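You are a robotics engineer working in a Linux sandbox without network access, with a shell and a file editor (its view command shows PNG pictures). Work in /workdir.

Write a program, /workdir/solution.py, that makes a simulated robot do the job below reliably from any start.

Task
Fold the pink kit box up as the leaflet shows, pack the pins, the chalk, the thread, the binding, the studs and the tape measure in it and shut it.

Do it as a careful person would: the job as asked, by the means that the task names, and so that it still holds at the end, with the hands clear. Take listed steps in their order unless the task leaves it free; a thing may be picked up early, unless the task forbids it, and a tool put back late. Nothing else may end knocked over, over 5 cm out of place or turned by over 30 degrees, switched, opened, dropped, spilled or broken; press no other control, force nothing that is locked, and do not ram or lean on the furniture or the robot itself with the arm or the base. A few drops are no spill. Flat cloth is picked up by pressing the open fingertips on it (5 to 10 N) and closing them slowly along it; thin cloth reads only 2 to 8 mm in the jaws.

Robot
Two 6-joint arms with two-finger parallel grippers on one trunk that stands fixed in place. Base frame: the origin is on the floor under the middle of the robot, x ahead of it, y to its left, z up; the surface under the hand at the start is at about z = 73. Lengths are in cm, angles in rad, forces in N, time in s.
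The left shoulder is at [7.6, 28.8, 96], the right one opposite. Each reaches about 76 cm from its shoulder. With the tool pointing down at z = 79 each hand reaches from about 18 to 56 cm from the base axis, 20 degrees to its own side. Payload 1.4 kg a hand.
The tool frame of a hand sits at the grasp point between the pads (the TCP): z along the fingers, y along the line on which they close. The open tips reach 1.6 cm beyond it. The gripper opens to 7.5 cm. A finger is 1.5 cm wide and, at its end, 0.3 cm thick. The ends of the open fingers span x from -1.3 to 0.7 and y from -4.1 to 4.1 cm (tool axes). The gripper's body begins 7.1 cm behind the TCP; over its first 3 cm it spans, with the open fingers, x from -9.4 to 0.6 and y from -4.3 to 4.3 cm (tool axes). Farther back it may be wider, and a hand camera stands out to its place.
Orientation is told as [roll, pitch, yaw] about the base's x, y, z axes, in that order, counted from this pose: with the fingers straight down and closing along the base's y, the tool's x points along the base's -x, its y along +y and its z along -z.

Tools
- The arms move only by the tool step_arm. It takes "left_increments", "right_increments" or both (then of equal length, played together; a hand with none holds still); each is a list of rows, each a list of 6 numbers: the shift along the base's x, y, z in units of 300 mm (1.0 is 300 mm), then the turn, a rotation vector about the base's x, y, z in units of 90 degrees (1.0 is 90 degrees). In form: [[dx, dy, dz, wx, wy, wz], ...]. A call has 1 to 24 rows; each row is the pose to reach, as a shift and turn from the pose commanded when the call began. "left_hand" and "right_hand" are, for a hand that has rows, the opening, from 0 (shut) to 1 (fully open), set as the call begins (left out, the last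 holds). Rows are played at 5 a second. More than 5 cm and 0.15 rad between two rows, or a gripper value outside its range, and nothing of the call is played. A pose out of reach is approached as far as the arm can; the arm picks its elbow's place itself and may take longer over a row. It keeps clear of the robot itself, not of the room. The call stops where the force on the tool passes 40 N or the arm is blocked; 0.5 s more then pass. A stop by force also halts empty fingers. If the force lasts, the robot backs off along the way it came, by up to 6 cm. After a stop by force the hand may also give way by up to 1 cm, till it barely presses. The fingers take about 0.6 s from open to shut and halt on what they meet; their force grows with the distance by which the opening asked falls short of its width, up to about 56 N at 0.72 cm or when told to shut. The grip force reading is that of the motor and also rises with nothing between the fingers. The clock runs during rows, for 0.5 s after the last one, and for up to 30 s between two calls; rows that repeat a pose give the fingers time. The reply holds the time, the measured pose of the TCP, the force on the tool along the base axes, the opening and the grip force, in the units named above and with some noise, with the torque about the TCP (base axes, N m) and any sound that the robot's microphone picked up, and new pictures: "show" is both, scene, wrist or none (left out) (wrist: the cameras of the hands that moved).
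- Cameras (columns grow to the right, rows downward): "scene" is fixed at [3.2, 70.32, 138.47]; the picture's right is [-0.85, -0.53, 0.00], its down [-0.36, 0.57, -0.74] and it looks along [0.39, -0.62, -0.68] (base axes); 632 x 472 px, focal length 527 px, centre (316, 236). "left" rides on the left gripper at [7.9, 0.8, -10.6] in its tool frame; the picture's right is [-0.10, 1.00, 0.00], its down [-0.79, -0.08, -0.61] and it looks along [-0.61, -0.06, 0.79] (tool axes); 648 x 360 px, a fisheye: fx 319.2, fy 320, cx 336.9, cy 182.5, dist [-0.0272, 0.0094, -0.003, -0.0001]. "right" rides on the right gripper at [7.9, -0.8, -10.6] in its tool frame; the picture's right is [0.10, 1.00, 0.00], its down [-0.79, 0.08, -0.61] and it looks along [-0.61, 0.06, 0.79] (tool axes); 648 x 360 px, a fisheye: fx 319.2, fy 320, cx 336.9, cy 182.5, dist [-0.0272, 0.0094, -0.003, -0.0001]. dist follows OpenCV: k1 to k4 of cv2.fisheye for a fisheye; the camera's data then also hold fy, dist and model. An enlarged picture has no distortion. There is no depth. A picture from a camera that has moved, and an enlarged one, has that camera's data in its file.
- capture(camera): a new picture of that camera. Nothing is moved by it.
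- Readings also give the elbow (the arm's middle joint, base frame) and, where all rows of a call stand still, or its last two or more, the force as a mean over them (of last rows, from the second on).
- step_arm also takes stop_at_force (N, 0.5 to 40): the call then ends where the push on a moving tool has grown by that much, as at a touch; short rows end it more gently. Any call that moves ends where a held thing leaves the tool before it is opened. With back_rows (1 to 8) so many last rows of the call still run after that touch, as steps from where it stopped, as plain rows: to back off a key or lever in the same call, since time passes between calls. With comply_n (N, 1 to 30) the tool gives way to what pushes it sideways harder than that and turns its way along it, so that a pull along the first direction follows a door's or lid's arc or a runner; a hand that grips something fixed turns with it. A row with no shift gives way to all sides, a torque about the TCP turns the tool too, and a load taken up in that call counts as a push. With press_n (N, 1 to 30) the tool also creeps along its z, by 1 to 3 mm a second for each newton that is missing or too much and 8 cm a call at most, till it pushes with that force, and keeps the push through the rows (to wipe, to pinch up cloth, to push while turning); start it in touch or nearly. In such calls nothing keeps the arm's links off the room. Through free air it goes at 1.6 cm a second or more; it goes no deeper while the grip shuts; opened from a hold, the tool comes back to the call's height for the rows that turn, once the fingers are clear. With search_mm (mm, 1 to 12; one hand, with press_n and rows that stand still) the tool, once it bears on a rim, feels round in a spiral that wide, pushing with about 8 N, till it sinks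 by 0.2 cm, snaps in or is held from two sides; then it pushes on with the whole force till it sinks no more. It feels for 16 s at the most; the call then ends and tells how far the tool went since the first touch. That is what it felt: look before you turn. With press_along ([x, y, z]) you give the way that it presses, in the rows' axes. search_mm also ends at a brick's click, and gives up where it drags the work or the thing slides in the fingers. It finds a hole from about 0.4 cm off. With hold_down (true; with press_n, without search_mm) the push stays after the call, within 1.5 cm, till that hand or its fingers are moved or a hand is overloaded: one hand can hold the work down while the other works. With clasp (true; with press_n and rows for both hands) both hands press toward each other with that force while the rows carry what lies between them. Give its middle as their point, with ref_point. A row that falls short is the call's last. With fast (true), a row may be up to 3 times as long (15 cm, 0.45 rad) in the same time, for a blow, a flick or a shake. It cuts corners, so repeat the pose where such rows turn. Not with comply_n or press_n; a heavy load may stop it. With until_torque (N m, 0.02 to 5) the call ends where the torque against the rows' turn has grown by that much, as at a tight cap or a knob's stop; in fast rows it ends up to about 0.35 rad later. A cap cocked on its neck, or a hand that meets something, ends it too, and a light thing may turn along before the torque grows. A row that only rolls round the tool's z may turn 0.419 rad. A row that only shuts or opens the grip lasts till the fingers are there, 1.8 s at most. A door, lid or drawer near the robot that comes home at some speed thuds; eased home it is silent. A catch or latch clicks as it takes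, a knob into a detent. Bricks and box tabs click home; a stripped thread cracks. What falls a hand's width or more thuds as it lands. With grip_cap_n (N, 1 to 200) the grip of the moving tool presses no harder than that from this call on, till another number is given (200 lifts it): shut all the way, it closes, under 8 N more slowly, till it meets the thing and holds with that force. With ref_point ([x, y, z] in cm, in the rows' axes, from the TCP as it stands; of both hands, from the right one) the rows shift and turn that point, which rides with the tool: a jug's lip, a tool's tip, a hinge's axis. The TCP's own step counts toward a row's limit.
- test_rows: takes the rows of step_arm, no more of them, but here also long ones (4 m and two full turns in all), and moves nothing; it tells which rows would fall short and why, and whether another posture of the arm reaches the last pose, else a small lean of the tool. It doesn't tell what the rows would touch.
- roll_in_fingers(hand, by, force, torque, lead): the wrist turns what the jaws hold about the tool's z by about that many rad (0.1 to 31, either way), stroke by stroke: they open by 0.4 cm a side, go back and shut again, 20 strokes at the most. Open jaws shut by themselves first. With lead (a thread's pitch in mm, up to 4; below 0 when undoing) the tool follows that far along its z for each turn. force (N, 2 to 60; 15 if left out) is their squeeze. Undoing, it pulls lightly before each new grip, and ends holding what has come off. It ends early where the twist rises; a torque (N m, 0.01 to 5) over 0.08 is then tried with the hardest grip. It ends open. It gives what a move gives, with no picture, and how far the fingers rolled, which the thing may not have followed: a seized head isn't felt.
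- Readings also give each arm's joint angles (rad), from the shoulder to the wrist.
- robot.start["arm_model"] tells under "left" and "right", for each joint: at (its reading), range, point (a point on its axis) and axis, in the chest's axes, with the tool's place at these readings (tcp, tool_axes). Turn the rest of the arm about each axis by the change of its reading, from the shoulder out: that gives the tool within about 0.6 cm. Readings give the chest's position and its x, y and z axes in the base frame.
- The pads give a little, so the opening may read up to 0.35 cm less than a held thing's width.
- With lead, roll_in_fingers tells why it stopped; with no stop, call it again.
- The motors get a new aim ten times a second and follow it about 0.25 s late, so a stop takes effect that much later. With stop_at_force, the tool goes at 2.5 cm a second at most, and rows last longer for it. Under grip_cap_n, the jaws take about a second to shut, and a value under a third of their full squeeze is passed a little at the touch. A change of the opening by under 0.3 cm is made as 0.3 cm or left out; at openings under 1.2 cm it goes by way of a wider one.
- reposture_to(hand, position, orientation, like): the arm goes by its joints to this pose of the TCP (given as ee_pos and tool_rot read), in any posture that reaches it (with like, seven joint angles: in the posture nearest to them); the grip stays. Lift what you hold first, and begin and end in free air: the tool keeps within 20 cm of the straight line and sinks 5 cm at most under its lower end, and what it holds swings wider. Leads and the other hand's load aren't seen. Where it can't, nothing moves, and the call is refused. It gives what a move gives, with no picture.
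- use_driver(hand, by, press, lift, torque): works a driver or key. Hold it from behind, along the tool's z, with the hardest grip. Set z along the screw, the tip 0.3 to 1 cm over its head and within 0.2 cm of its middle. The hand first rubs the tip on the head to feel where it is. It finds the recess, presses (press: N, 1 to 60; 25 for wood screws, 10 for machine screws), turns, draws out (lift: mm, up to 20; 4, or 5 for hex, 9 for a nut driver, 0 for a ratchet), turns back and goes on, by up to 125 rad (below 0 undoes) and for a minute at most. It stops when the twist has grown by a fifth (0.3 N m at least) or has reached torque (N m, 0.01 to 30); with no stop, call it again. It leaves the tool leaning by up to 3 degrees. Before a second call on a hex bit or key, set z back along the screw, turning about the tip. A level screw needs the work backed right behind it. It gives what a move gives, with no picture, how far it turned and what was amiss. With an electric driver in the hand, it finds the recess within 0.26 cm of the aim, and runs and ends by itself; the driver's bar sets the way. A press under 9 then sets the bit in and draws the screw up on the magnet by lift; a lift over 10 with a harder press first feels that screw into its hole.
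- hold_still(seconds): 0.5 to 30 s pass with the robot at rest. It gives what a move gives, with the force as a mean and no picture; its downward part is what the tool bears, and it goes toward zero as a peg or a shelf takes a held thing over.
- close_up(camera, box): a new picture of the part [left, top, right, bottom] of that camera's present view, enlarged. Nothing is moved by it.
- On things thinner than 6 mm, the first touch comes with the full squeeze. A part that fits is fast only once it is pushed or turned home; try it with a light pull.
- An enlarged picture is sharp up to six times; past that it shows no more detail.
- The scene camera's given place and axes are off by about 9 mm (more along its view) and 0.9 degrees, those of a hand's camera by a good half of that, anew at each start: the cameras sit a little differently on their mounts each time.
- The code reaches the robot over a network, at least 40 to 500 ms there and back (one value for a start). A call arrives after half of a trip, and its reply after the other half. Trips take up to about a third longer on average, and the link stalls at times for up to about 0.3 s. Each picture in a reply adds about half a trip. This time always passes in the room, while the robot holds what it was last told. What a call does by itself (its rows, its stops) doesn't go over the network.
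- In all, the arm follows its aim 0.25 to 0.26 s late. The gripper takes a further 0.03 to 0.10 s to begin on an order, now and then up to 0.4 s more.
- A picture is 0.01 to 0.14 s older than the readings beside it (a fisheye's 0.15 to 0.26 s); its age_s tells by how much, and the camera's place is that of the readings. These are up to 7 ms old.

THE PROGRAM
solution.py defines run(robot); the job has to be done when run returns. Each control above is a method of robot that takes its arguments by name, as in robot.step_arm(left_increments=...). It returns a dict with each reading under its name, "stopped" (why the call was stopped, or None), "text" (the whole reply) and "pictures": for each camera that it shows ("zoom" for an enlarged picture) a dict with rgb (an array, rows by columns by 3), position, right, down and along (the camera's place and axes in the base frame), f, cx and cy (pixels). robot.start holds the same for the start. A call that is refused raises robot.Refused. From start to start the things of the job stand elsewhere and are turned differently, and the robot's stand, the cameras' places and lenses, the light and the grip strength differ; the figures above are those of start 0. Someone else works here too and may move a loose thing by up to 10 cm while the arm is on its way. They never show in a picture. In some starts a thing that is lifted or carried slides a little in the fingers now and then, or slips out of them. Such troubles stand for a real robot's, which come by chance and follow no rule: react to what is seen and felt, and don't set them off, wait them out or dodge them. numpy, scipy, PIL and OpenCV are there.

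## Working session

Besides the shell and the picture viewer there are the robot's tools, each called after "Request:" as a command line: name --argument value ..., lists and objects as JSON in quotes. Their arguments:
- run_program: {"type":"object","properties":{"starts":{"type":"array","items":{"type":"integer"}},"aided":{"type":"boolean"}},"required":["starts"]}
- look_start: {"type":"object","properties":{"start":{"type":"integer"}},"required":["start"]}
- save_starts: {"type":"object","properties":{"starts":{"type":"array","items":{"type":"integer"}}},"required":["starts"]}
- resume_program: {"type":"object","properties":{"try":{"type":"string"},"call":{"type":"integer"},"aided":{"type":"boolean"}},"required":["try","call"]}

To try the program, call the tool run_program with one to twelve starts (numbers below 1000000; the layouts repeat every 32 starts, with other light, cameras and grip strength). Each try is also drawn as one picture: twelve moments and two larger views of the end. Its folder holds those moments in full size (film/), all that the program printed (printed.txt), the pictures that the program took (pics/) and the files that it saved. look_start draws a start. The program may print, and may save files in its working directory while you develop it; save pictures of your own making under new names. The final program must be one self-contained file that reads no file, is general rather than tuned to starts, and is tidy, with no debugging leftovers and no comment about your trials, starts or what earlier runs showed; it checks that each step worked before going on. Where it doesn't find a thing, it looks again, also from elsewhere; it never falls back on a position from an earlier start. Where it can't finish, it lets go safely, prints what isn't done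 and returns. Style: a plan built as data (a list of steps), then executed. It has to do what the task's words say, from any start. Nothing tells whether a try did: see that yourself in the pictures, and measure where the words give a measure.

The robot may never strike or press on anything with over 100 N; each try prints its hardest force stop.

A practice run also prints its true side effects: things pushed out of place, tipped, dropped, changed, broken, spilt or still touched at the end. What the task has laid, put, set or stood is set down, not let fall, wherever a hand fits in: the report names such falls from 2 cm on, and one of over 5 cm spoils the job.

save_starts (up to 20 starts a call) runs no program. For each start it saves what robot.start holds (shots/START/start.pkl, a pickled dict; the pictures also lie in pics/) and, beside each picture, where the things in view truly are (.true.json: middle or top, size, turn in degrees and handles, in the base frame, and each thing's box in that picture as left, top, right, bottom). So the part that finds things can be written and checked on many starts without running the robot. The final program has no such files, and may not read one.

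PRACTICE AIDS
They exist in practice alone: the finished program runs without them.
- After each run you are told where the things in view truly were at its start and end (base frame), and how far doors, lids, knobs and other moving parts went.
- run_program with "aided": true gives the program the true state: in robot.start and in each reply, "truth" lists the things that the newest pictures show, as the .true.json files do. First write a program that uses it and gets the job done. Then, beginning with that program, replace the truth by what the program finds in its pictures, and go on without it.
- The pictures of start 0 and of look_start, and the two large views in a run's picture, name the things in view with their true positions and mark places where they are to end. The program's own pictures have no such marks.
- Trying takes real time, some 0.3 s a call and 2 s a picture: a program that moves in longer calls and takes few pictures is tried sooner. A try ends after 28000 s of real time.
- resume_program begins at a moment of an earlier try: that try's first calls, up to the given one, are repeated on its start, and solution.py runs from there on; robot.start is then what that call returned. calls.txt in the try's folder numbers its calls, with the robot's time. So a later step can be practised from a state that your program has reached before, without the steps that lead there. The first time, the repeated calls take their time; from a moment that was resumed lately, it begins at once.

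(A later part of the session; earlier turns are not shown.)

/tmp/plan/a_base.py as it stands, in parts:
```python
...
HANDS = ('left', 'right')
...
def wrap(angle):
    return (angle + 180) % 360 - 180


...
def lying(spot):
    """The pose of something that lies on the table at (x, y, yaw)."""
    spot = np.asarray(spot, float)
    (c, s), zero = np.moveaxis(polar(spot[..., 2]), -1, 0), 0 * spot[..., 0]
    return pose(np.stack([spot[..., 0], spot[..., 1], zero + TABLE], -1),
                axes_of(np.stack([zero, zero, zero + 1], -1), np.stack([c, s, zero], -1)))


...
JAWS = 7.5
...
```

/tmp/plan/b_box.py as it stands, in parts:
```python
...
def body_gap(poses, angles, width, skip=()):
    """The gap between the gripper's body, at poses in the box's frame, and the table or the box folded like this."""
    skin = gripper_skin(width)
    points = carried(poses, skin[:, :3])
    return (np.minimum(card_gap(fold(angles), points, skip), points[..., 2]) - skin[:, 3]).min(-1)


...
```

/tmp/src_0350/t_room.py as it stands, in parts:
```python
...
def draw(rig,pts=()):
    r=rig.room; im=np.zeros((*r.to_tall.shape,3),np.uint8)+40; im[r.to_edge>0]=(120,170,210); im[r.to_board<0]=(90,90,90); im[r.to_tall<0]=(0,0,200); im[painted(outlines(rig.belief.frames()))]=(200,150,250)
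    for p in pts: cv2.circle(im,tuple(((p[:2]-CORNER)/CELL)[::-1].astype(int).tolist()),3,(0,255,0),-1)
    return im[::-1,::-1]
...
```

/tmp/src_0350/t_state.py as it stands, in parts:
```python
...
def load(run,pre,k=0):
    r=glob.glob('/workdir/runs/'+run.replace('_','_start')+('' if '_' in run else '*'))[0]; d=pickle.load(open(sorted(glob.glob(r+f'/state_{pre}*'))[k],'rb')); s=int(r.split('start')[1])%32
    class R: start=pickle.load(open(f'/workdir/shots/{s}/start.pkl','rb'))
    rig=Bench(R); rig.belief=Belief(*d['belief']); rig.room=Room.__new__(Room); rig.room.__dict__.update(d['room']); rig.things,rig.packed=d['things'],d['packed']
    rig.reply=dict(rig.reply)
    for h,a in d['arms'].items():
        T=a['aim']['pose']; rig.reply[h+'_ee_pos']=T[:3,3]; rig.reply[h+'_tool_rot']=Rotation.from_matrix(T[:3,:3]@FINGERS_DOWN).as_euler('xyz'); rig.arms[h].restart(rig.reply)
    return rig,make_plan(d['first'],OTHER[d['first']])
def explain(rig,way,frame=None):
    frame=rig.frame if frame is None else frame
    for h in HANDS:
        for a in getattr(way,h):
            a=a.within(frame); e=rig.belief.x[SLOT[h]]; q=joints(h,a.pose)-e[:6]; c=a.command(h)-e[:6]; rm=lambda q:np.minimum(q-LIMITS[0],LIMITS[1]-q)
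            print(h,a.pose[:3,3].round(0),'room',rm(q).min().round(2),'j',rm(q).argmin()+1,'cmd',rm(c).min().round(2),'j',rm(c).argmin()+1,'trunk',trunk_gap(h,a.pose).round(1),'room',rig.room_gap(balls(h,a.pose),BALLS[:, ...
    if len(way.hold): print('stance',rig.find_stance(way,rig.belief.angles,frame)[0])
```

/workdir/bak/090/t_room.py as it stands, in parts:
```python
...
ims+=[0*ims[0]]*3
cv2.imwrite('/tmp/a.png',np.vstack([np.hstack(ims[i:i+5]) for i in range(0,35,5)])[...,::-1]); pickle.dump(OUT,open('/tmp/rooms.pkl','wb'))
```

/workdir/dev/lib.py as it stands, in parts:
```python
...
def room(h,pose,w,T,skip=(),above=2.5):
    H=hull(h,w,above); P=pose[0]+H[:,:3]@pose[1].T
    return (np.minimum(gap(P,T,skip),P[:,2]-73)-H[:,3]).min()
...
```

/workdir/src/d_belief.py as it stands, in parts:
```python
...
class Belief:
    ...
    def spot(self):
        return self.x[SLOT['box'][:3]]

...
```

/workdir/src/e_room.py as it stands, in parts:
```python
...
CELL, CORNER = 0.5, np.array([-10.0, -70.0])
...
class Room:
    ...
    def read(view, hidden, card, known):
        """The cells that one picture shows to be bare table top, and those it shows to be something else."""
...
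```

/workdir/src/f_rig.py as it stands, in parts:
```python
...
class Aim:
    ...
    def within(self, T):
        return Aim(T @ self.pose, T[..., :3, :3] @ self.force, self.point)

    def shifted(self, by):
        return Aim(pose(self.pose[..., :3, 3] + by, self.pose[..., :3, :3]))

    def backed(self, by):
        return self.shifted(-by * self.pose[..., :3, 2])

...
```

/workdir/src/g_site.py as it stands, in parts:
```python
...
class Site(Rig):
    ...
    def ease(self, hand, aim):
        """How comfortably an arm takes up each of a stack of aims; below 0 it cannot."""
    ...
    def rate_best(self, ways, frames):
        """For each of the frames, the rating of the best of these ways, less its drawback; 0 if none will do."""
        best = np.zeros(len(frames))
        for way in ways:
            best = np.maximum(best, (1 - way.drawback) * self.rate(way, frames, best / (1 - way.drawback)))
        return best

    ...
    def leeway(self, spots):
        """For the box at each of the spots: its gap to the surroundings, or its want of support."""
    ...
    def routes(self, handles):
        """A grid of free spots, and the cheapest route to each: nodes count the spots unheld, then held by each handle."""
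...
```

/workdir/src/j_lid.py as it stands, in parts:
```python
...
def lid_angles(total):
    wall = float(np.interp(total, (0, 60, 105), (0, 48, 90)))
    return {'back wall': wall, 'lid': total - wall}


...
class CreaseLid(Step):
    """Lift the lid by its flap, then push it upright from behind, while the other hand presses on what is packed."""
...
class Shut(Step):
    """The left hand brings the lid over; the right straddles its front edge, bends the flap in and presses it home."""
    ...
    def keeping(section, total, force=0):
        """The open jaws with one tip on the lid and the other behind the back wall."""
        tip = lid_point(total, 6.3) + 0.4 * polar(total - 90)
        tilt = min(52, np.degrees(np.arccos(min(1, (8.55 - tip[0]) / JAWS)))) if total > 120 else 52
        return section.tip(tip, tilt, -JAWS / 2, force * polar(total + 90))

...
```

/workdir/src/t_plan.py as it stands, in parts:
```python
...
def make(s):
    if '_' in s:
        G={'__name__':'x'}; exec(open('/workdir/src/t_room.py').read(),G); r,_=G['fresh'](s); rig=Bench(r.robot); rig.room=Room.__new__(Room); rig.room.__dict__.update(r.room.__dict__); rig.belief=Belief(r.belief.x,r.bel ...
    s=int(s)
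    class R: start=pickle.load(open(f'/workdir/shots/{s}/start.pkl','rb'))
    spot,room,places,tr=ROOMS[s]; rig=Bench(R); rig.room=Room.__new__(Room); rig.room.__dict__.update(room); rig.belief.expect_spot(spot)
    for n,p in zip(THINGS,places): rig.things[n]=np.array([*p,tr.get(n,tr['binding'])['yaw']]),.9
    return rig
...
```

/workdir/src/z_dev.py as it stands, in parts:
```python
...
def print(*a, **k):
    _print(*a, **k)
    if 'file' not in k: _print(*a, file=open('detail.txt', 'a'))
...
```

```bash
cd /workdir; cat runs/120_start164/printed.txt; tail -32 runs/120_start164/detail.txt | cut -c1-200; grep -n "slide\|==" runs/120_start164/detail.txt | cut -c1-150 | tail -32
```

```text
While lifting the left side: stopped in row 8 (left hand): the force on the tool passed its limit at 40 N (the readings are from after the stop); the commanded pose is now the measured one
While folding the lid flap: the flap lies too flat
While raising the back wall: there is no place at which it can be done
While raising the back wall: there is no place at which it can be done
While raising the back wall: there is no place at which it can be done
Not done: raising the back wall, shutting the lid
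cpu 230
2217  rise -0.1 room 9.8 [-0.16, -0.07, 0.02]
2228 see l 0.96 (51,28,46) e[0.9 0.5 0.4]
2234 see l 0.95 (51,27,46) e[0.9 0.5 0.3]
2234  thing binding True [0.11, 1.05] [ 1.   0.5 -0.4]  [ -6.2   3.8 449.3]
2237 == 28 packing the studs Hold(hand='left', pitch=-12, turn=60, cant=0) 2.0
2241  thing studs True [0.03] [1.2 0.5 0. ]  
2246  thing studs True [0.04] [1.4 0.6 0. ]  
2246  rise -0.1 room 7.9 [0.06, 0.08, 0.1]
2258 see l 1.00 (51,27,46) e[0.9 0.5 0.3]
2265 see l 0.99 (51,27,46) e[0.9 0.5 0.2]
2265  thing studs True [0.03] [ 0.8  0.6 -0. ]  [ -0.   -2.9 314.5]
2267 == 30 packing the tape measure Hold(hand='left', pitch=10, turn=30, cant=-13) 2.0
2276  thing tape measure True [0.09] [1.5 0.5 0. ]  
2280  thing tape measure True [0.08] [1.7 0.7 0. ]  
2280  rise 0.01 room 22.8 [-0.13, 0.08, 0.09]
2294 see l 0.98 (51,28,46) e[0.9 0.5 0.3] wt=90/84
2300 see l 0.97 (51,28,46) e[0.9 0.5 0.3] wt=90/84
2300  thing tape measure True [0.04] [ 0.9  0.7 -0. ]  [ -0.2   4.2 316. ]
2302 slide ('left side', 0) [  50.7   27.5 -313.7] [  36.7   19.5 -337.7]
2308 see l 0.89 !rfe2/18 (51,27,46) e[0.9 0.5 0.3] wt=91/84 rfe=99/90?
2325 see ls 0.92 !rfe2/19 (36,19,23) e[1.  0.3 0.8] wt=90/84 rw=95/94?
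2325 slide ('right side', 0) [  36.5   19.5 -337.2] [  34.5   15.5 -349.2]
2335 see l 0.96 (37,20,23) e[1.  0.4 0.8] wt=91/84 rfe=99/90
2349 see ls 0.93 (35,16,11) e[1.1 0.3 0.1] wt=91/84 rs=91/90 rfe=99/90
While raising the back wall: there is no place at which it can be done
2414 see llrrs 0.94 !rfe4/25 (35,16,11) e[1.1 0.3 0.2] wt=92/84 l=-4/0 lf=55/58
While raising the back wall: there is no place at which it can be done
2483 see llrrs 0.92 !rfe4/30 (35,16,11) e[1.1 0.3 0.2] wt=92/84 iw=96/95? lfe=83/90? rfe=104/90?
While raising the back wall: there is no place at which it can be done
2553 see llrrs 0.91 !rfe4/30 (35,16,11) e[1.1 0.3 0.1] wt=93/84
Not done: raising the back wall, shutting the lid
cpu 230
132:1429 == 11 lifting the right wing ([10.2, 20.7], 1, 0) 0.9
135:1451 == 11 lifting the right wing ([10.2, 20.7], 1, 0) 1.0
138:1473 == 11 lifting the right wing ([10.2, 20.7], 1, 0) 0.9
141:1496 == 11 lifting the right wing ([10.2, 20.7], 1, 0) 0.9
144:1517 == 11 lifting the right wing ([10.2, 20.7], 1, 0) 0.9
147:1539 == 11 lifting the right wing ([10.2, 20.7], 1, 0) 0.8
150:1561 slide ('left side', -10) [  51.3   30.3 -243.6] [  57.3   24.3 -273.6]
153:1588 == 12 folding the right wing ([10.2, 22.0], 1, -10) 1.9
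156:1640 == 13 lifting the left wing ([-10.2, 22.0], -1, 0) 2.0
159:1663 == 13 lifting the left wing ([-10.2, 22.0], -1, 0) 2.0
162:1686 == 13 lifting the left wing ([-10.2, 22.0], -1, 0) 2.0
165:1709 == 13 lifting the left wing ([-10.2, 22.0], -1, 0) 2.0
168:1732 == 13 lifting the left wing ([-10.2, 22.0], -1, 0) 2.0
171:1754 == 13 lifting the left wing ([-10.2, 22.0], -1, 0) 2.0
174:1777 == 14 folding the left wing ([-10.2, 23.3], -1, -20) 0.9
177:1831 slide ('left side', -20) [  58.2   23.8 -272. ] [  50.2   27.8 -314. ]
180:1860 == 15 lifting the lid flap ([0.0, 28.2], 1, 0) 2.0
183:1883 == 15 lifting the lid flap ([0.0, 28.2], 1, 0) 2.0
186:1906 == 15 lifting the lid flap ([0.0, 28.2], 1, 0) 2.0
189:1928 == 15 lifting the lid flap ([0.0, 28.2], 1, 0) 2.0
192:1950 == 16 folding the lid flap ([0.0, 28.2], 1, 0) 2.0
196:2010 == 15 lifting the lid flap ([0.0, 28.2], 1, 0) 2.0
199:2034 == 16 folding the lid flap ([0.0, 28.2], 1, 0) 2.0
202:2080 == 20 packing the pins Hold(hand='left', pitch=-24, turn=180, cant=0) 2.0
209:2111 == 22 packing the chalk Hold(hand='left', pitch=-12, turn=180, cant=0) 2.0
216:2137 == 23 fetching the thread  2.0
221:2169 == 24 packing the thread Hold(hand='left', pitch=-12, turn=0, cant=0) 2.0
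228:2209 == 26 packing the binding Hold(hand='left', pitch=-24, turn=180, cant=-4) 2.0
235:2237 == 28 packing the studs Hold(hand='left', pitch=-12, turn=60, cant=0) 2.0
242:2267 == 30 packing the tape measure Hold(hand='left', pitch=10, turn=30, cant=-13) 2.0
249:2302 slide ('left side', 0) [  50.7   27.5 -313.7] [  36.7   19.5 -337.7]
252:2325 slide ('right side', 0) [  36.5   19.5 -337.2] [  34.5   15.5 -349.2]
```

```bash
cd /workdir; cat src/t_room.py; cat src/e_room.py | sed -n '/^class Room/,$p'; ls runs/120_start164/state_3*; ls runs/120_start164/film
```

```text
exec(open('/workdir/src/t_state.py').read())
def draw(rig,pts=()):
    r=rig.room; im=np.zeros((*r.to_tall.shape,3),np.uint8)+40; im[r.to_edge>0]=(120,170,210); im[r.to_board<0]=(90,90,90); im[r.to_tall<0]=(0,0,200); im[painted(outlines(rig.belief.frames()))]=(200,150,250)
    for p in pts: cv2.circle(im,tuple(((p[:2]-CORNER)/CELL)[::-1].astype(int).tolist()),3,(0,255,0),-1)
    return im[::-1,::-1]
def sights(run,until=130):
    d='/workdir/runs/'+run.replace('_','_start'); f=open(d+'/looks.pkl','rb'); out=[]
    t0=pickle.load(open(sorted(glob.glob(d+'/state_00*'))[0],'rb'))['time']
    while True:
        try: t,b,s,dd,aa,T,S=pickle.load(f)
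        except EOFError: break
        if t>t0: break
        B=Belief(*aa)
        for v,tool,h in s:
            v=View(**{**v,'rgb':cv2.imdecode(v['rgb'],1)}); hid=np.unpackbits(h)[:v.rgb[...,0].size].reshape(v.rgb.shape[:2])>0
            out.append((t,B.true_view(v,tool),hid,B))
    return out
def fresh(r,pre='00',k=0):
    r0,_=load(r,'00'); S=sights(r); room=Room([(v,h) for t,v,h,B in S],r0.belief.frames(),np.array([s[:2] for s,_ in r0.things.values()]))
    rig,plan=load(r,pre,k); rig.room=room; return rig,plan
class Room:
    """Maps of the table top, of the board on it, and of everything taller."""

    def __init__(self, sights, frames, places):
        card = painted(outlines(frames))
        wood, other = np.zeros((2, *card.shape), bool)
        for view, hidden in sights:
            bare, cluttered = self.read(view, hidden, card, wood)
            wood, other = wood | bare, other | cluttered
        tray = painted([places] if len(places) else [])
        self.board = solid(~wood & ~grown(card, 0.5) & grown(tray, 8), 2) | grown(tray, 3)
        table = painted([PLANE[wood | self.board | painted(outlines(frames)[:1])]])
        before = np.logical_or.accumulate(table[::-1])[::-1] & ~np.logical_or.accumulate(grown(table, -3))
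        tall = solid((other | ~table) & ~wood & ~card & ~before & ~grown(self.board, 1), 1.5)
        edge = tall & (PLANE[..., 0] < FRONT) & (abs(PLANE[..., 1]) < 42)
        tall = ndimage.binary_propagation(grown(tall & ~edge, -5), mask=tall & ~edge)
        self.to_edge = -signed_distance(table & ~np.logical_or.accumulate(edge[::-1])[::-1])
        self.to_unproven = -signed_distance(painted([PLANE[card | self.board]]))
        self.to_board = signed_distance(self.board)
        self.to_tall = signed_distance(tall)

    @staticmethod
    def read(view, hidden, card, known):
        """The cells that one picture shows to be bare table top, and those it shows to be something else."""
        pixels = view.project(PLANE)
        red, blue, bright = (sample(np.where(hidden, np.nan, layer), pixels) for layer in log_colour(view.rgb))
        seen = (unit(view.origin - PLANE)[..., 2] > 0.4) & (bright > 4.6)
        around = (grown(card, 6) | known) & ~grown(card, 1)
        wooden = seen & around & (red > 0.1) & (red < 0.4) & (blue < -0.18)
        if wooden.sum() < 100:
            return np.zeros_like(card), np.zeros_like(card)
        alike = (abs(red - np.median(red[wooden])) < 0.07) & (abs(blue - np.median(blue[wooden])) < 0.085)
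        labels, count = ndimage.label(grown(seen & alike & (np.hypot(*np.gradient(bright)) < 0.12), -1.5))
        far = (labels > 0) & (PLANE[..., 0] > FRONT)
        areas, beside, behind, old = (np.bincount(labels[mask], minlength=count + 1) for mask in (labels > 0, around, around & far, known))
        table = (areas > 0) & ((areas > 2000) & (beside > 50) | (old > areas / 2))
        return grown(table[labels] | far & (behind > 20)[labels], 2), (bright > 4.6) & ~alike

    def gap(self, middles, radii, load):
        """The gap between balls and the surroundings, with things of this height on the board."""
        over_board = np.maximum(lookup(self.to_board, middles), middles[..., 2] - TABLE - BOARD - load)
        return (np.minimum(lookup(self.to_tall, middles), over_board) - radii).min(-1)

runs/120_start164/state_30_2266.8.pkl
runs/120_start164/state_32_2301.8.pkl
runs/120_start164/state_32_2424.9.pkl
runs/120_start164/state_32_2494.6.pkl
00_0s.png
01_113s.png
02_203s.png
03_483s.png
04_690s.png
05_970s.png
06_1225s.png
07_1726s.png
08_1858s.png
09_2189s.png
10_2350s.png
11_2553s.png
```

```bash
cd /workdir; cat > /tmp/c1.py <<'E'
exec(open('/workdir/src/t_room.py').read())
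rig,plan=load('120_164','32',1)
im=draw(rig); print(im.shape, CELL, CORNER)
a=cv2.imread('/workdir/runs/120_start164/film/11_2553s.png'); 
im=cv2.resize(im,None,fx=a.shape[0]/im.shape[0],fy=a.shape[0]/im.shape[0],interpolation=0)
cv2.imwrite('/tmp/a.png',np.hstack([im,a]))
print(rig.belief.spot)
for w in CreaseLid().ways(rig,rig.belief.angles)[:1]:
    explain(rig,w)
handles=rig.handles(); spots,cost,came=rig.routes(handles); ok=np.isfinite(cost); print(len(spots),ok.sum())
ways=CreaseLid().ways(rig,rig.belief.angles)
r=rig.rate_best(ways,lying(spots)); lw=rig.leeway(spots)
for k in np.argsort(-r)[:25]: print(spots[k],r[k].round(2),cost[k].round(0),lw[k].round(1))
print(rig.leeway(np.repeat(rig.belief.spot[None],40,0))[0])
E
python3 /tmp/c1.py
```

```text
(220, 320, 3) 0.5 [-10. -70.]
[  34.7    15.62 -348.84]
left [29. 44. 86.] room 0.03 j 4 cmd 0.03 j 4 trunk 10.4 room 6.7 lean 0.0
left [31. 35. 79.] room 0.57 j 4 cmd 0.57 j 4 trunk 2.9 room 11.6 lean 0.0
left [33. 25. 82.] room 0.64 j 5 cmd 0.63 j 5 trunk 5.5 room 16.8 lean 0.5
left [33. 22. 80.] room 0.8 j 3 cmd 0.8 j 3 trunk 6.4 room 13.9 lean 0.8
left [29. 46. 82.] room 0.69 j 4 cmd 0.69 j 4 trunk 8.0 room 7.4 lean 0.0
left [29. 45. 76.] room 0.91 j 4 cmd 0.91 j 4 trunk 3.8 room 7.9 lean 0.0
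left [29. 44. 76.] room 0.92 j 4 cmd 0.94 j 4 trunk 3.5 room 8.4 lean 0.5
left [29. 45. 76.] room 0.84 j 4 cmd 0.84 j 4 trunk 4.2 room 7.8 lean 0.0
left [34. 19. 89.] room 0.74 j 4 cmd 0.74 j 4 trunk 10.2 room 15.4 lean 0.0
left [30. 40. 92.] room 0.23 j 4 cmd 0.23 j 4 trunk 11.8 room 9.9 lean 0.0
left [32. 31. 93.] room 0.15 j 4 cmd 0.15 j 4 trunk 11.0 room 18.3 lean 0.0
right [38.  5. 83.] room 0.73 j 5 cmd 0.73 j 5 trunk 14.5 room 4.2 lean 0.0
right [38.  6. 78.] room 0.74 j 5 cmd 0.74 j 5 trunk 13.5 room -0.4 lean 0.0
right [37. 10. 89.] room 0.1 j 4 cmd 0.1 j 4 trunk 18.3 room 12.2 lean 0.0
right [37. 10. 83.] room 0.8 j 4 cmd 0.8 j 4 trunk 14.0 room 5.2 lean 0.0
right [37.  9. 79.] room -0.12 j 3 cmd -0.12 j 3 trunk 12.2 room 2.9 lean 0.0
right [35. 12. 84.] room 0.66 j 4 cmd 0.66 j 4 trunk 13.0 room 5.8 lean 0.0
right [35. 12. 77.] room 0.85 j 4 cmd 0.82 j 4 trunk 10.7 room 1.6 lean 5.5
10672 10563
[  18.7    19.62 -432.84] 0.0 309.0 1.5
[  18.7    19.62 -426.84] 0.0 308.0 1.5
[  18.7    19.62 -420.84] 0.0 307.0 1.5
[  18.7    19.62 -414.84] 0.0 306.0 1.5
[  18.7    21.62 -438.84] 0.0 313.0 1.4
[  18.7    21.62 -432.84] 0.0 301.0 2.3
[  18.7    21.62 -426.84] 0.0 299.0 2.4
[  18.7    21.62 -420.84] 0.0 298.0 2.4
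[  18.7    21.62 -414.84] 0.0 297.0 2.4
[  18.7    21.62 -408.84] 0.0 303.0 1.8
[  18.7    21.62 -336.84] 0.0 308.0 1.0
[  18.7    21.62 -330.84] 0.0 304.0 1.4
[  18.7    23.62 -444.84] 0.0 314.0 1.5
[  18.7    23.62 -438.84] 0.0 305.0 2.3
[  18.7    23.62 -432.84] 0.0 290.0 3.5
[  18.7    23.62 -426.84] 0.0 289.0 3.5
[  18.7    23.62 -420.84] 0.0 288.0 3.5
[  18.7    23.62 -414.84] 0.0 287.0 3.5
[  18.7    23.62 -408.84] 0.0 295.0 2.6
[  18.7    23.62 -402.84] 0.0 302.0 1.8
[  18.7    23.62 -396.84] 0.0 308.0 1.2
[  18.7    23.62 -342.84] 0.0 305.0 1.2
[  18.7    23.62 -336.84] 0.0 298.0 1.9
[  18.7    23.62 -330.84] 0.0 295.0 2.3
[  18.7    23.62 -324.84] 0.0 303.0 1.5
2.2831276306139134
```

View /tmp/a.png

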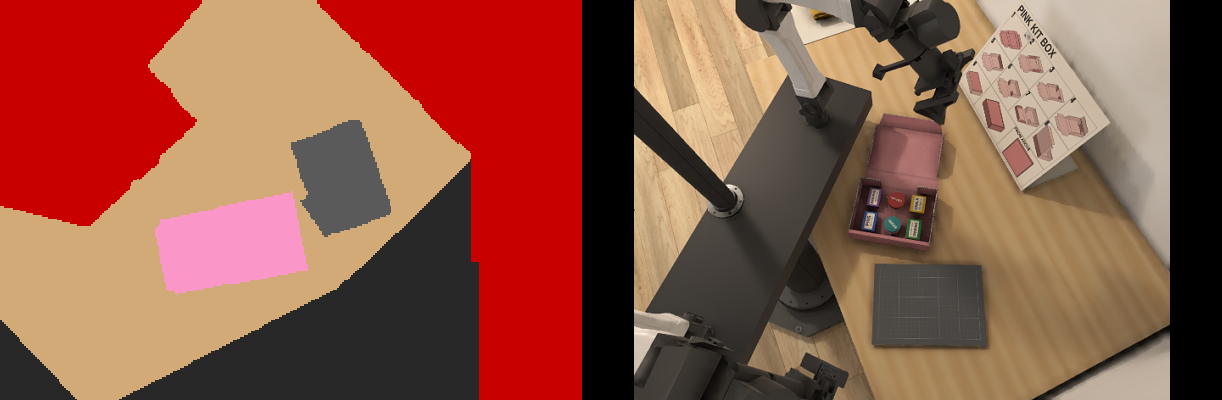

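```bash
cd /workdir; cat > /tmp/c2.py <<'E'
exec(open('/workdir/src/t_room.py').read())
import sys
rig,plan=load(sys.argv[1],'32',int(sys.argv[2]))
handles=rig.handles(); spots,cost,came=rig.routes(handles); ok=np.isfinite(cost)
spots=spots[ok]; cost=cost[ok]; spots[:,2]=wrap(spots[:,2]); m=abs(spots[:,2])<80; spots=spots[m]; cost=cost[m]; F=lying(spots)
print(len(spots)); lw=rig.leeway(spots)
for w in CreaseLid().ways(rig,rig.belief.angles):
    if w.choice[1].section.pitch: continue
    E=np.array([rig.ease(h,a.within(F)) for h in HANDS for a in getattr(w,h)])
    print('facing',w.choice[0].facing,len(w.left),len(w.right))
    r=E.min(0)
    for k in np.argsort(-r)[:6]: print(spots[k].round(0),lw[k].round(1),' '.join(f'{e:4.1f}' for e in E[:,k]))
    print('--')
    r=np.sort(E,0)[1]
    for k in np.argsort(-r)[:4]: print(spots[k].round(0),lw[k].round(1),' '.join(f'{e:4.1f}' for e in E[:,k]))
E
python3 /tmp/c2.py 120_164 1; grep -n "^BOARD\|^FRONT\|^MAX_LEAN\|^LIMITS" -A1 src/*.py | cut -c1-200; grep -h "== 3[123]" runs/1[01]*_start{68,100,132}/detail.txt runs/10[0-3]*/detail.txt | sort | uniq | head -20
```

```text
5059
facing 1 11 7
[33. 16. 11.] 2.4  0.4 -0.1  2.8  3.6  7.0  2.0  1.6  2.6  6.8  2.3  1.6  5.2  1.4  2.2  6.2  2.0  6.8  3.1
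[29. 16.  5.] 3.3 -0.2 -0.4  1.5  1.8  6.9  2.9  2.1  3.6  3.6  1.9  2.2  5.2  1.6  4.3  7.1  4.0  7.9  2.3
[31. 18. 11.] 4.8 -0.1 -0.4  1.5  2.1  6.9  3.2  2.4  3.9  4.2  2.0  2.1  5.2  1.4  2.3  7.3  1.7  7.5  3.6
[31. 16.  5.] 2.2 -0.4  1.3  2.9  3.2  6.7  3.7  3.0  4.3  5.4  1.9  2.2  5.2  1.4  3.8  6.2  3.4  7.9  3.1
[29. 14. -1.] 1.3 -0.5  2.1  3.0  2.9  6.7  4.0  3.4  4.5  5.0  1.8  2.3  4.8  2.0  5.2  6.3  5.0  7.2  1.1
[29. 18. 11.] 5.7 -0.0 -0.5  0.8  1.0  4.9  3.2  2.3  3.9  2.3  1.9  2.1  5.2  1.9  3.0  8.1  2.7  8.1  3.6
--
[31. 18.  5.] 4.0 -1.0  2.4  2.9  3.3  6.4  5.3  4.4  5.9  5.0  1.5  2.6  5.2  1.4  3.2  7.6  2.5  8.5  3.8
[33. 16.  5.] 1.3 -0.6  3.1  4.5  4.9  6.5  4.9  4.4  5.4  6.9  1.8  2.1  5.2  1.4  3.1  6.2  2.7  6.8  3.1
[33. 18.  5.] 3.3 -1.3  3.9  4.6  4.9  5.8  6.3  5.6  6.3  6.5  1.4  2.6  5.2  1.4  2.4  6.5  1.4  7.9  3.1
[31. 16. -1.] 1.8 -1.4  3.7  4.7  4.6  6.0  6.6  6.0  6.7  6.2  1.3  2.7  5.2  1.4  4.4  6.3  3.9  8.3  3.1
facing -1 11 7
[19. 36. 23.] 7.8 -4.4  0.9 -1.9 -3.2  2.6  2.5  2.4  2.7 -0.9 -0.6 -3.8 -0.7 -0.4 -1.2 -0.6 -1.2 -0.7 -0.7
[19. 38. 29.] 8.8 -4.6  0.8 -2.0 -3.4  2.4  2.3  2.2  2.5 -1.2 -0.7 -4.0 -2.0 -1.7 -2.0 -1.8 -1.8 -1.9 -1.9
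[19. 34. 17.] 6.2 -4.1  1.1 -1.7 -3.3  2.8  2.7  2.6  2.8 -0.7 -0.5 -3.9 -2.4 -3.7 -1.2 -3.0 -1.2 -2.9 -4.7
[21. 34. 11.] 7.3 -4.8  0.7 -0.1 -3.0  2.3  2.2  2.1  2.4 -1.2 -0.7 -4.0 -2.6 -3.6 -1.2 -3.0 -1.2 -1.7 -4.5
[19. 40. 35.] 9.0 -4.8  0.7 -0.9 -3.3  2.1  2.0  1.9  2.2 -1.7 -0.7 -4.5 -3.3 -3.0 -3.2 -3.0 -3.0 -3.0 -3.0
[19. 34. 11.] 5.6 -4.8  0.6 -0.9 -3.0  2.9  2.8  2.7  2.9 -0.2 -0.8 -2.7 -4.5 -3.9 -1.2 -3.0 -1.2 -3.6 -4.8
--
[19. 42. 23.] 10.5 -8.3 -1.2  1.2 -1.0  2.4  2.4  2.3  2.5 -0.1 -1.9 -1.7 -0.3 -0.0 -1.2 -1.2 -1.2 -1.2 -1.2
[23. 40. 11.] 9.8 -8.2 -1.5  0.9 -1.1  2.0  1.9  1.8  2.1 -0.7 -2.2 -2.3 -0.6 -1.6 -1.2 -1.7 -1.2 -1.2 -1.2
[19. 44. 29.] 11.7 -8.2 -1.3  1.1  0.1  2.1  2.0  1.9  2.2 -0.7 -2.0 -2.3 -1.5 -1.3 -1.8 -1.5 -1.6 -1.6 -1.6
[21. 42. 17.] 11.5 -8.2 -1.7  0.8 -0.4  2.2  2.2  2.1  2.3 -0.3 -2.3 -1.8 -0.3 -2.2 -1.2 -1.2 -1.2 -1.2 -1.2
src/a_base.py:110:LIMITS = np.array([[-2.58, 3.02], [-1.536, 2.059], [0.36, 3.054], [-1.536, 1.536], [0.035, 3.107], [-2.059, 2.059]]).T
src/a_base.py-111-STIFFNESS = np.array([8000, 8000, 8000, 1000, 1000, 1000.0])
--
src/a_base.py:114:MAX_LEAN = 8.7
src/a_base.py-115-FINGERS_DOWN = np.diag([-1.0, 1.0, -1.0])
--
src/e_room.py:27:BOARD = 0.9
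src/e_room.py-28-# Nearer to the robot than this the table may end, and a wooden floor is hard to tell from it.
src/e_room.py:29:FRONT = 28
src/e_room.py-30-
1910 == 31 raising the back wall ([0, 0], 1, 0) 0.4
2005 == 32 shutting the lid ([0, 0], 1, 0) 0.3
2079 == 31 raising the back wall ([0, 0], 1, 0) 0.1
2170 == 32 shutting the lid ([0, 0], 1, 0) 0.1
2540 == 31 raising the back wall ([0, 0], 1, 0) 1.3
2634 == 32 shutting the lid ([0, 0], 1, 0) 2.0grep: runs/1[01]*_start132/detail.txt: No such file or directory
```

```bash
cd /workdir; cat > /tmp/c3.py <<'E'
exec(open('/workdir/src/t_room.py').read())
import sys
rig,plan=load('120_164','32',1)
spots=np.array(list(product(np.arange(25,45,2.),np.arange(-4,28,2.),np.arange(-18,30,6.)))); F=lying(spots)
w=CreaseLid().ways(rig,rig.belief.angles)[0]; back=w.choice[0]
rig.room.to_board[:]=99
E=np.array([rig.ease(h,a.within(F)) for h in HANDS for a in getattr(w,h)])
rest=E[1:].min(0); print((rest>.7).sum(), [(e>.7).sum() for e in E], len(spots))
for y in np.arange(-4,28,2.):
    m=spots[:,1]==y; k=np.flatnonzero(m)[rest[m].argmax()]; print(spots[k],' '.join(f'{e:4.1f}' for e in E[:,k]))
S=Shut()
for b,s in ((12,0),(9,2),(7,3),(6,4),(5,5),(4,5),(3,6),(4,3)):
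    a=S.keeping(back,50).backed(b).shifted(s*Y); e=rig.ease('left',a.within(F)); r=np.minimum(e,rest)
    print(b,s,(r>.7).sum(),[round(r[spots[:,1]==y].max(),1) for y in np.arange(10,28,2.)], 'gap',body_gap(a.pose,{**rig.belief.angles,**lid_angles(65)},JAWS).round(1))
E
python3 /tmp/c3.py
```

```text
70 [np.int64(412), np.int64(741), np.int64(1034), np.int64(1126), np.int64(869), np.int64(803), np.int64(844), np.int64(801), np.int64(1234), np.int64(740), np.int64(644), np.int64(1215), np.int64(1067), np.int64(909), np.int64(1175), np.int64(871), np.int64(1134), np.int64(935)] 1280
[ 31.  -4. -18.]  0.6  6.1  6.3  8.3  5.9  7.9  7.9  7.4  6.4  2.3 -0.9  2.9 -0.5  6.9  6.2  5.8  7.0  0.5
[ 31.  -2. -18.] -0.0  5.5  6.3  8.3  5.8  7.8  7.9  7.3  6.4  2.1 -0.2  2.8 -0.5  7.0  6.1  5.8  7.0  0.5
[ 33.   0. -18.] -1.3  4.2  6.3  8.3  5.2  7.1  7.2  6.5  5.8  1.3  0.2  3.7  1.6  6.8  7.2  7.3  8.0  2.4
[ 33.   2. -18.] -1.9  3.6  6.4  8.4  5.1  7.0  7.1  6.3  5.7  1.0  0.8  3.7  1.6  6.7  7.2  7.2  8.0  2.4
[ 31.   4. -12.] -0.1  5.3  6.3  7.6  6.3  8.3  8.4  7.7  6.8  2.1  1.0  3.7  1.4  6.6  6.7  6.3  7.4  1.3
[ 33.   6. -12.] -1.3  4.1  6.4  8.5  5.7  7.6  7.8  6.9  6.3  1.4  1.4  5.0  3.4  6.1  8.0  6.4  8.5  3.3
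[31.  8. -6.] -0.0  5.3  6.4  6.0  6.6  7.6  7.6  7.7  7.1  2.2  1.5  5.1  3.3  5.9  7.6  6.1  7.9  2.4
[31. 10. -6.] -0.6  4.6  6.5  6.0  6.3  7.7  7.6  7.7  6.8  1.8  1.9  5.1  3.3  5.7  7.6  5.7  7.9  2.4
[31. 12.  0.] -0.1  3.8  4.6  4.6  6.7  4.7  4.5  4.9  7.2  2.1  1.8  6.9  5.3  4.9  8.6  4.9  8.6  3.5
[31. 14.  0.] -0.8  3.9  4.6  4.6  6.4  5.5  5.0  5.9  6.8  1.7  2.3  6.9  5.3  4.6  8.6  4.3  8.6  3.5
[33. 16.  6.] -0.6  3.1  4.6  5.0  6.5  4.9  4.4  5.4  6.9  1.8  2.1  7.8  8.0  2.8  9.6  2.3  8.0  5.5
[31. 18.  6.] -1.0  2.5  3.0  3.3  6.4  5.4  4.5  6.1  5.1  1.5  2.6  8.2  7.4  2.8  9.7  2.0  8.2  4.8
[29. 20.  6.] -1.5  3.2  1.6  1.9  6.3  6.6  5.6  7.4  2.9  1.2  3.1  7.2  5.5  2.8  8.3  1.6  8.2  2.9
[27. 22.  6.] -2.0  3.0  0.9  1.1  6.1  6.7  6.3  6.9  1.0  0.8  1.1  5.6  3.5  2.6  7.0  0.5  7.2  1.0
[27. 24. -6.] -5.2  0.7  3.0  2.9  1.4  2.3  3.2  2.1  4.3 -0.6  3.7  2.5 -0.5  3.4  5.4  0.3  6.2 -1.2
[27. 26.  6.] -3.6  1.6  1.5  1.1  5.4  5.8  6.1  5.7  2.4  0.1  2.0  5.6  3.5 -1.2  7.0 -1.2  6.4  1.0
12 0 7 [np.float64(0.8), np.float64(0.7), np.float64(1.0), np.float64(-0.2), np.float64(-0.3), np.float64(-0.6), np.float64(-1.2), np.float64(-1.2), np.float64(-1.2)] gap 9.6
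9 2 17 [np.float64(1.3), np.float64(1.3), np.float64(1.0), np.float64(0.2), np.float64(-0.1), np.float64(-0.3), np.float64(-1.2), np.float64(-1.2), np.float64(-1.2)] gap 8.3
7 3 27 [np.float64(1.5), np.float64(1.3), np.float64(1.2), np.float64(0.8), np.float64(0.4), np.float64(-0.2), np.float64(-0.9), np.float64(-1.2), np.float64(-1.2)] gap 7.1
6 4 28 [np.float64(1.5), np.float64(1.4), np.float64(1.3), np.float64(0.9), np.float64(0.5), np.float64(-0.1), np.float64(-0.8), np.float64(-1.2), np.float64(-1.2)] gap 6.4
5 5 29 [np.float64(1.5), np.float64(1.5), np.float64(1.4), np.float64(1.0), np.float64(0.6), np.float64(-0.0), np.float64(-0.7), np.float64(-1.2), np.float64(-1.2)] gap 5.8
4 5 38 [np.float64(1.5), np.float64(1.6), np.float64(1.7), np.float64(1.3), np.float64(0.9), np.float64(0.4), np.float64(-0.3), np.float64(-1.2), np.float64(-1.2)] gap 5.2
3 6 41 [np.float64(1.5), np.float64(1.7), np.float64(1.7), np.float64(1.3), np.float64(1.0), np.float64(0.5), np.float64(-0.2), np.float64(-1.2), np.float64(-1.2)] gap 4.6
4 3 54 [np.float64(1.8), np.float64(1.8), np.float64(1.7), np.float64(1.8), np.float64(1.4), np.float64(0.9), np.float64(0.4), np.float64(-1.2), np.float64(-1.2)] gap 5.2
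```

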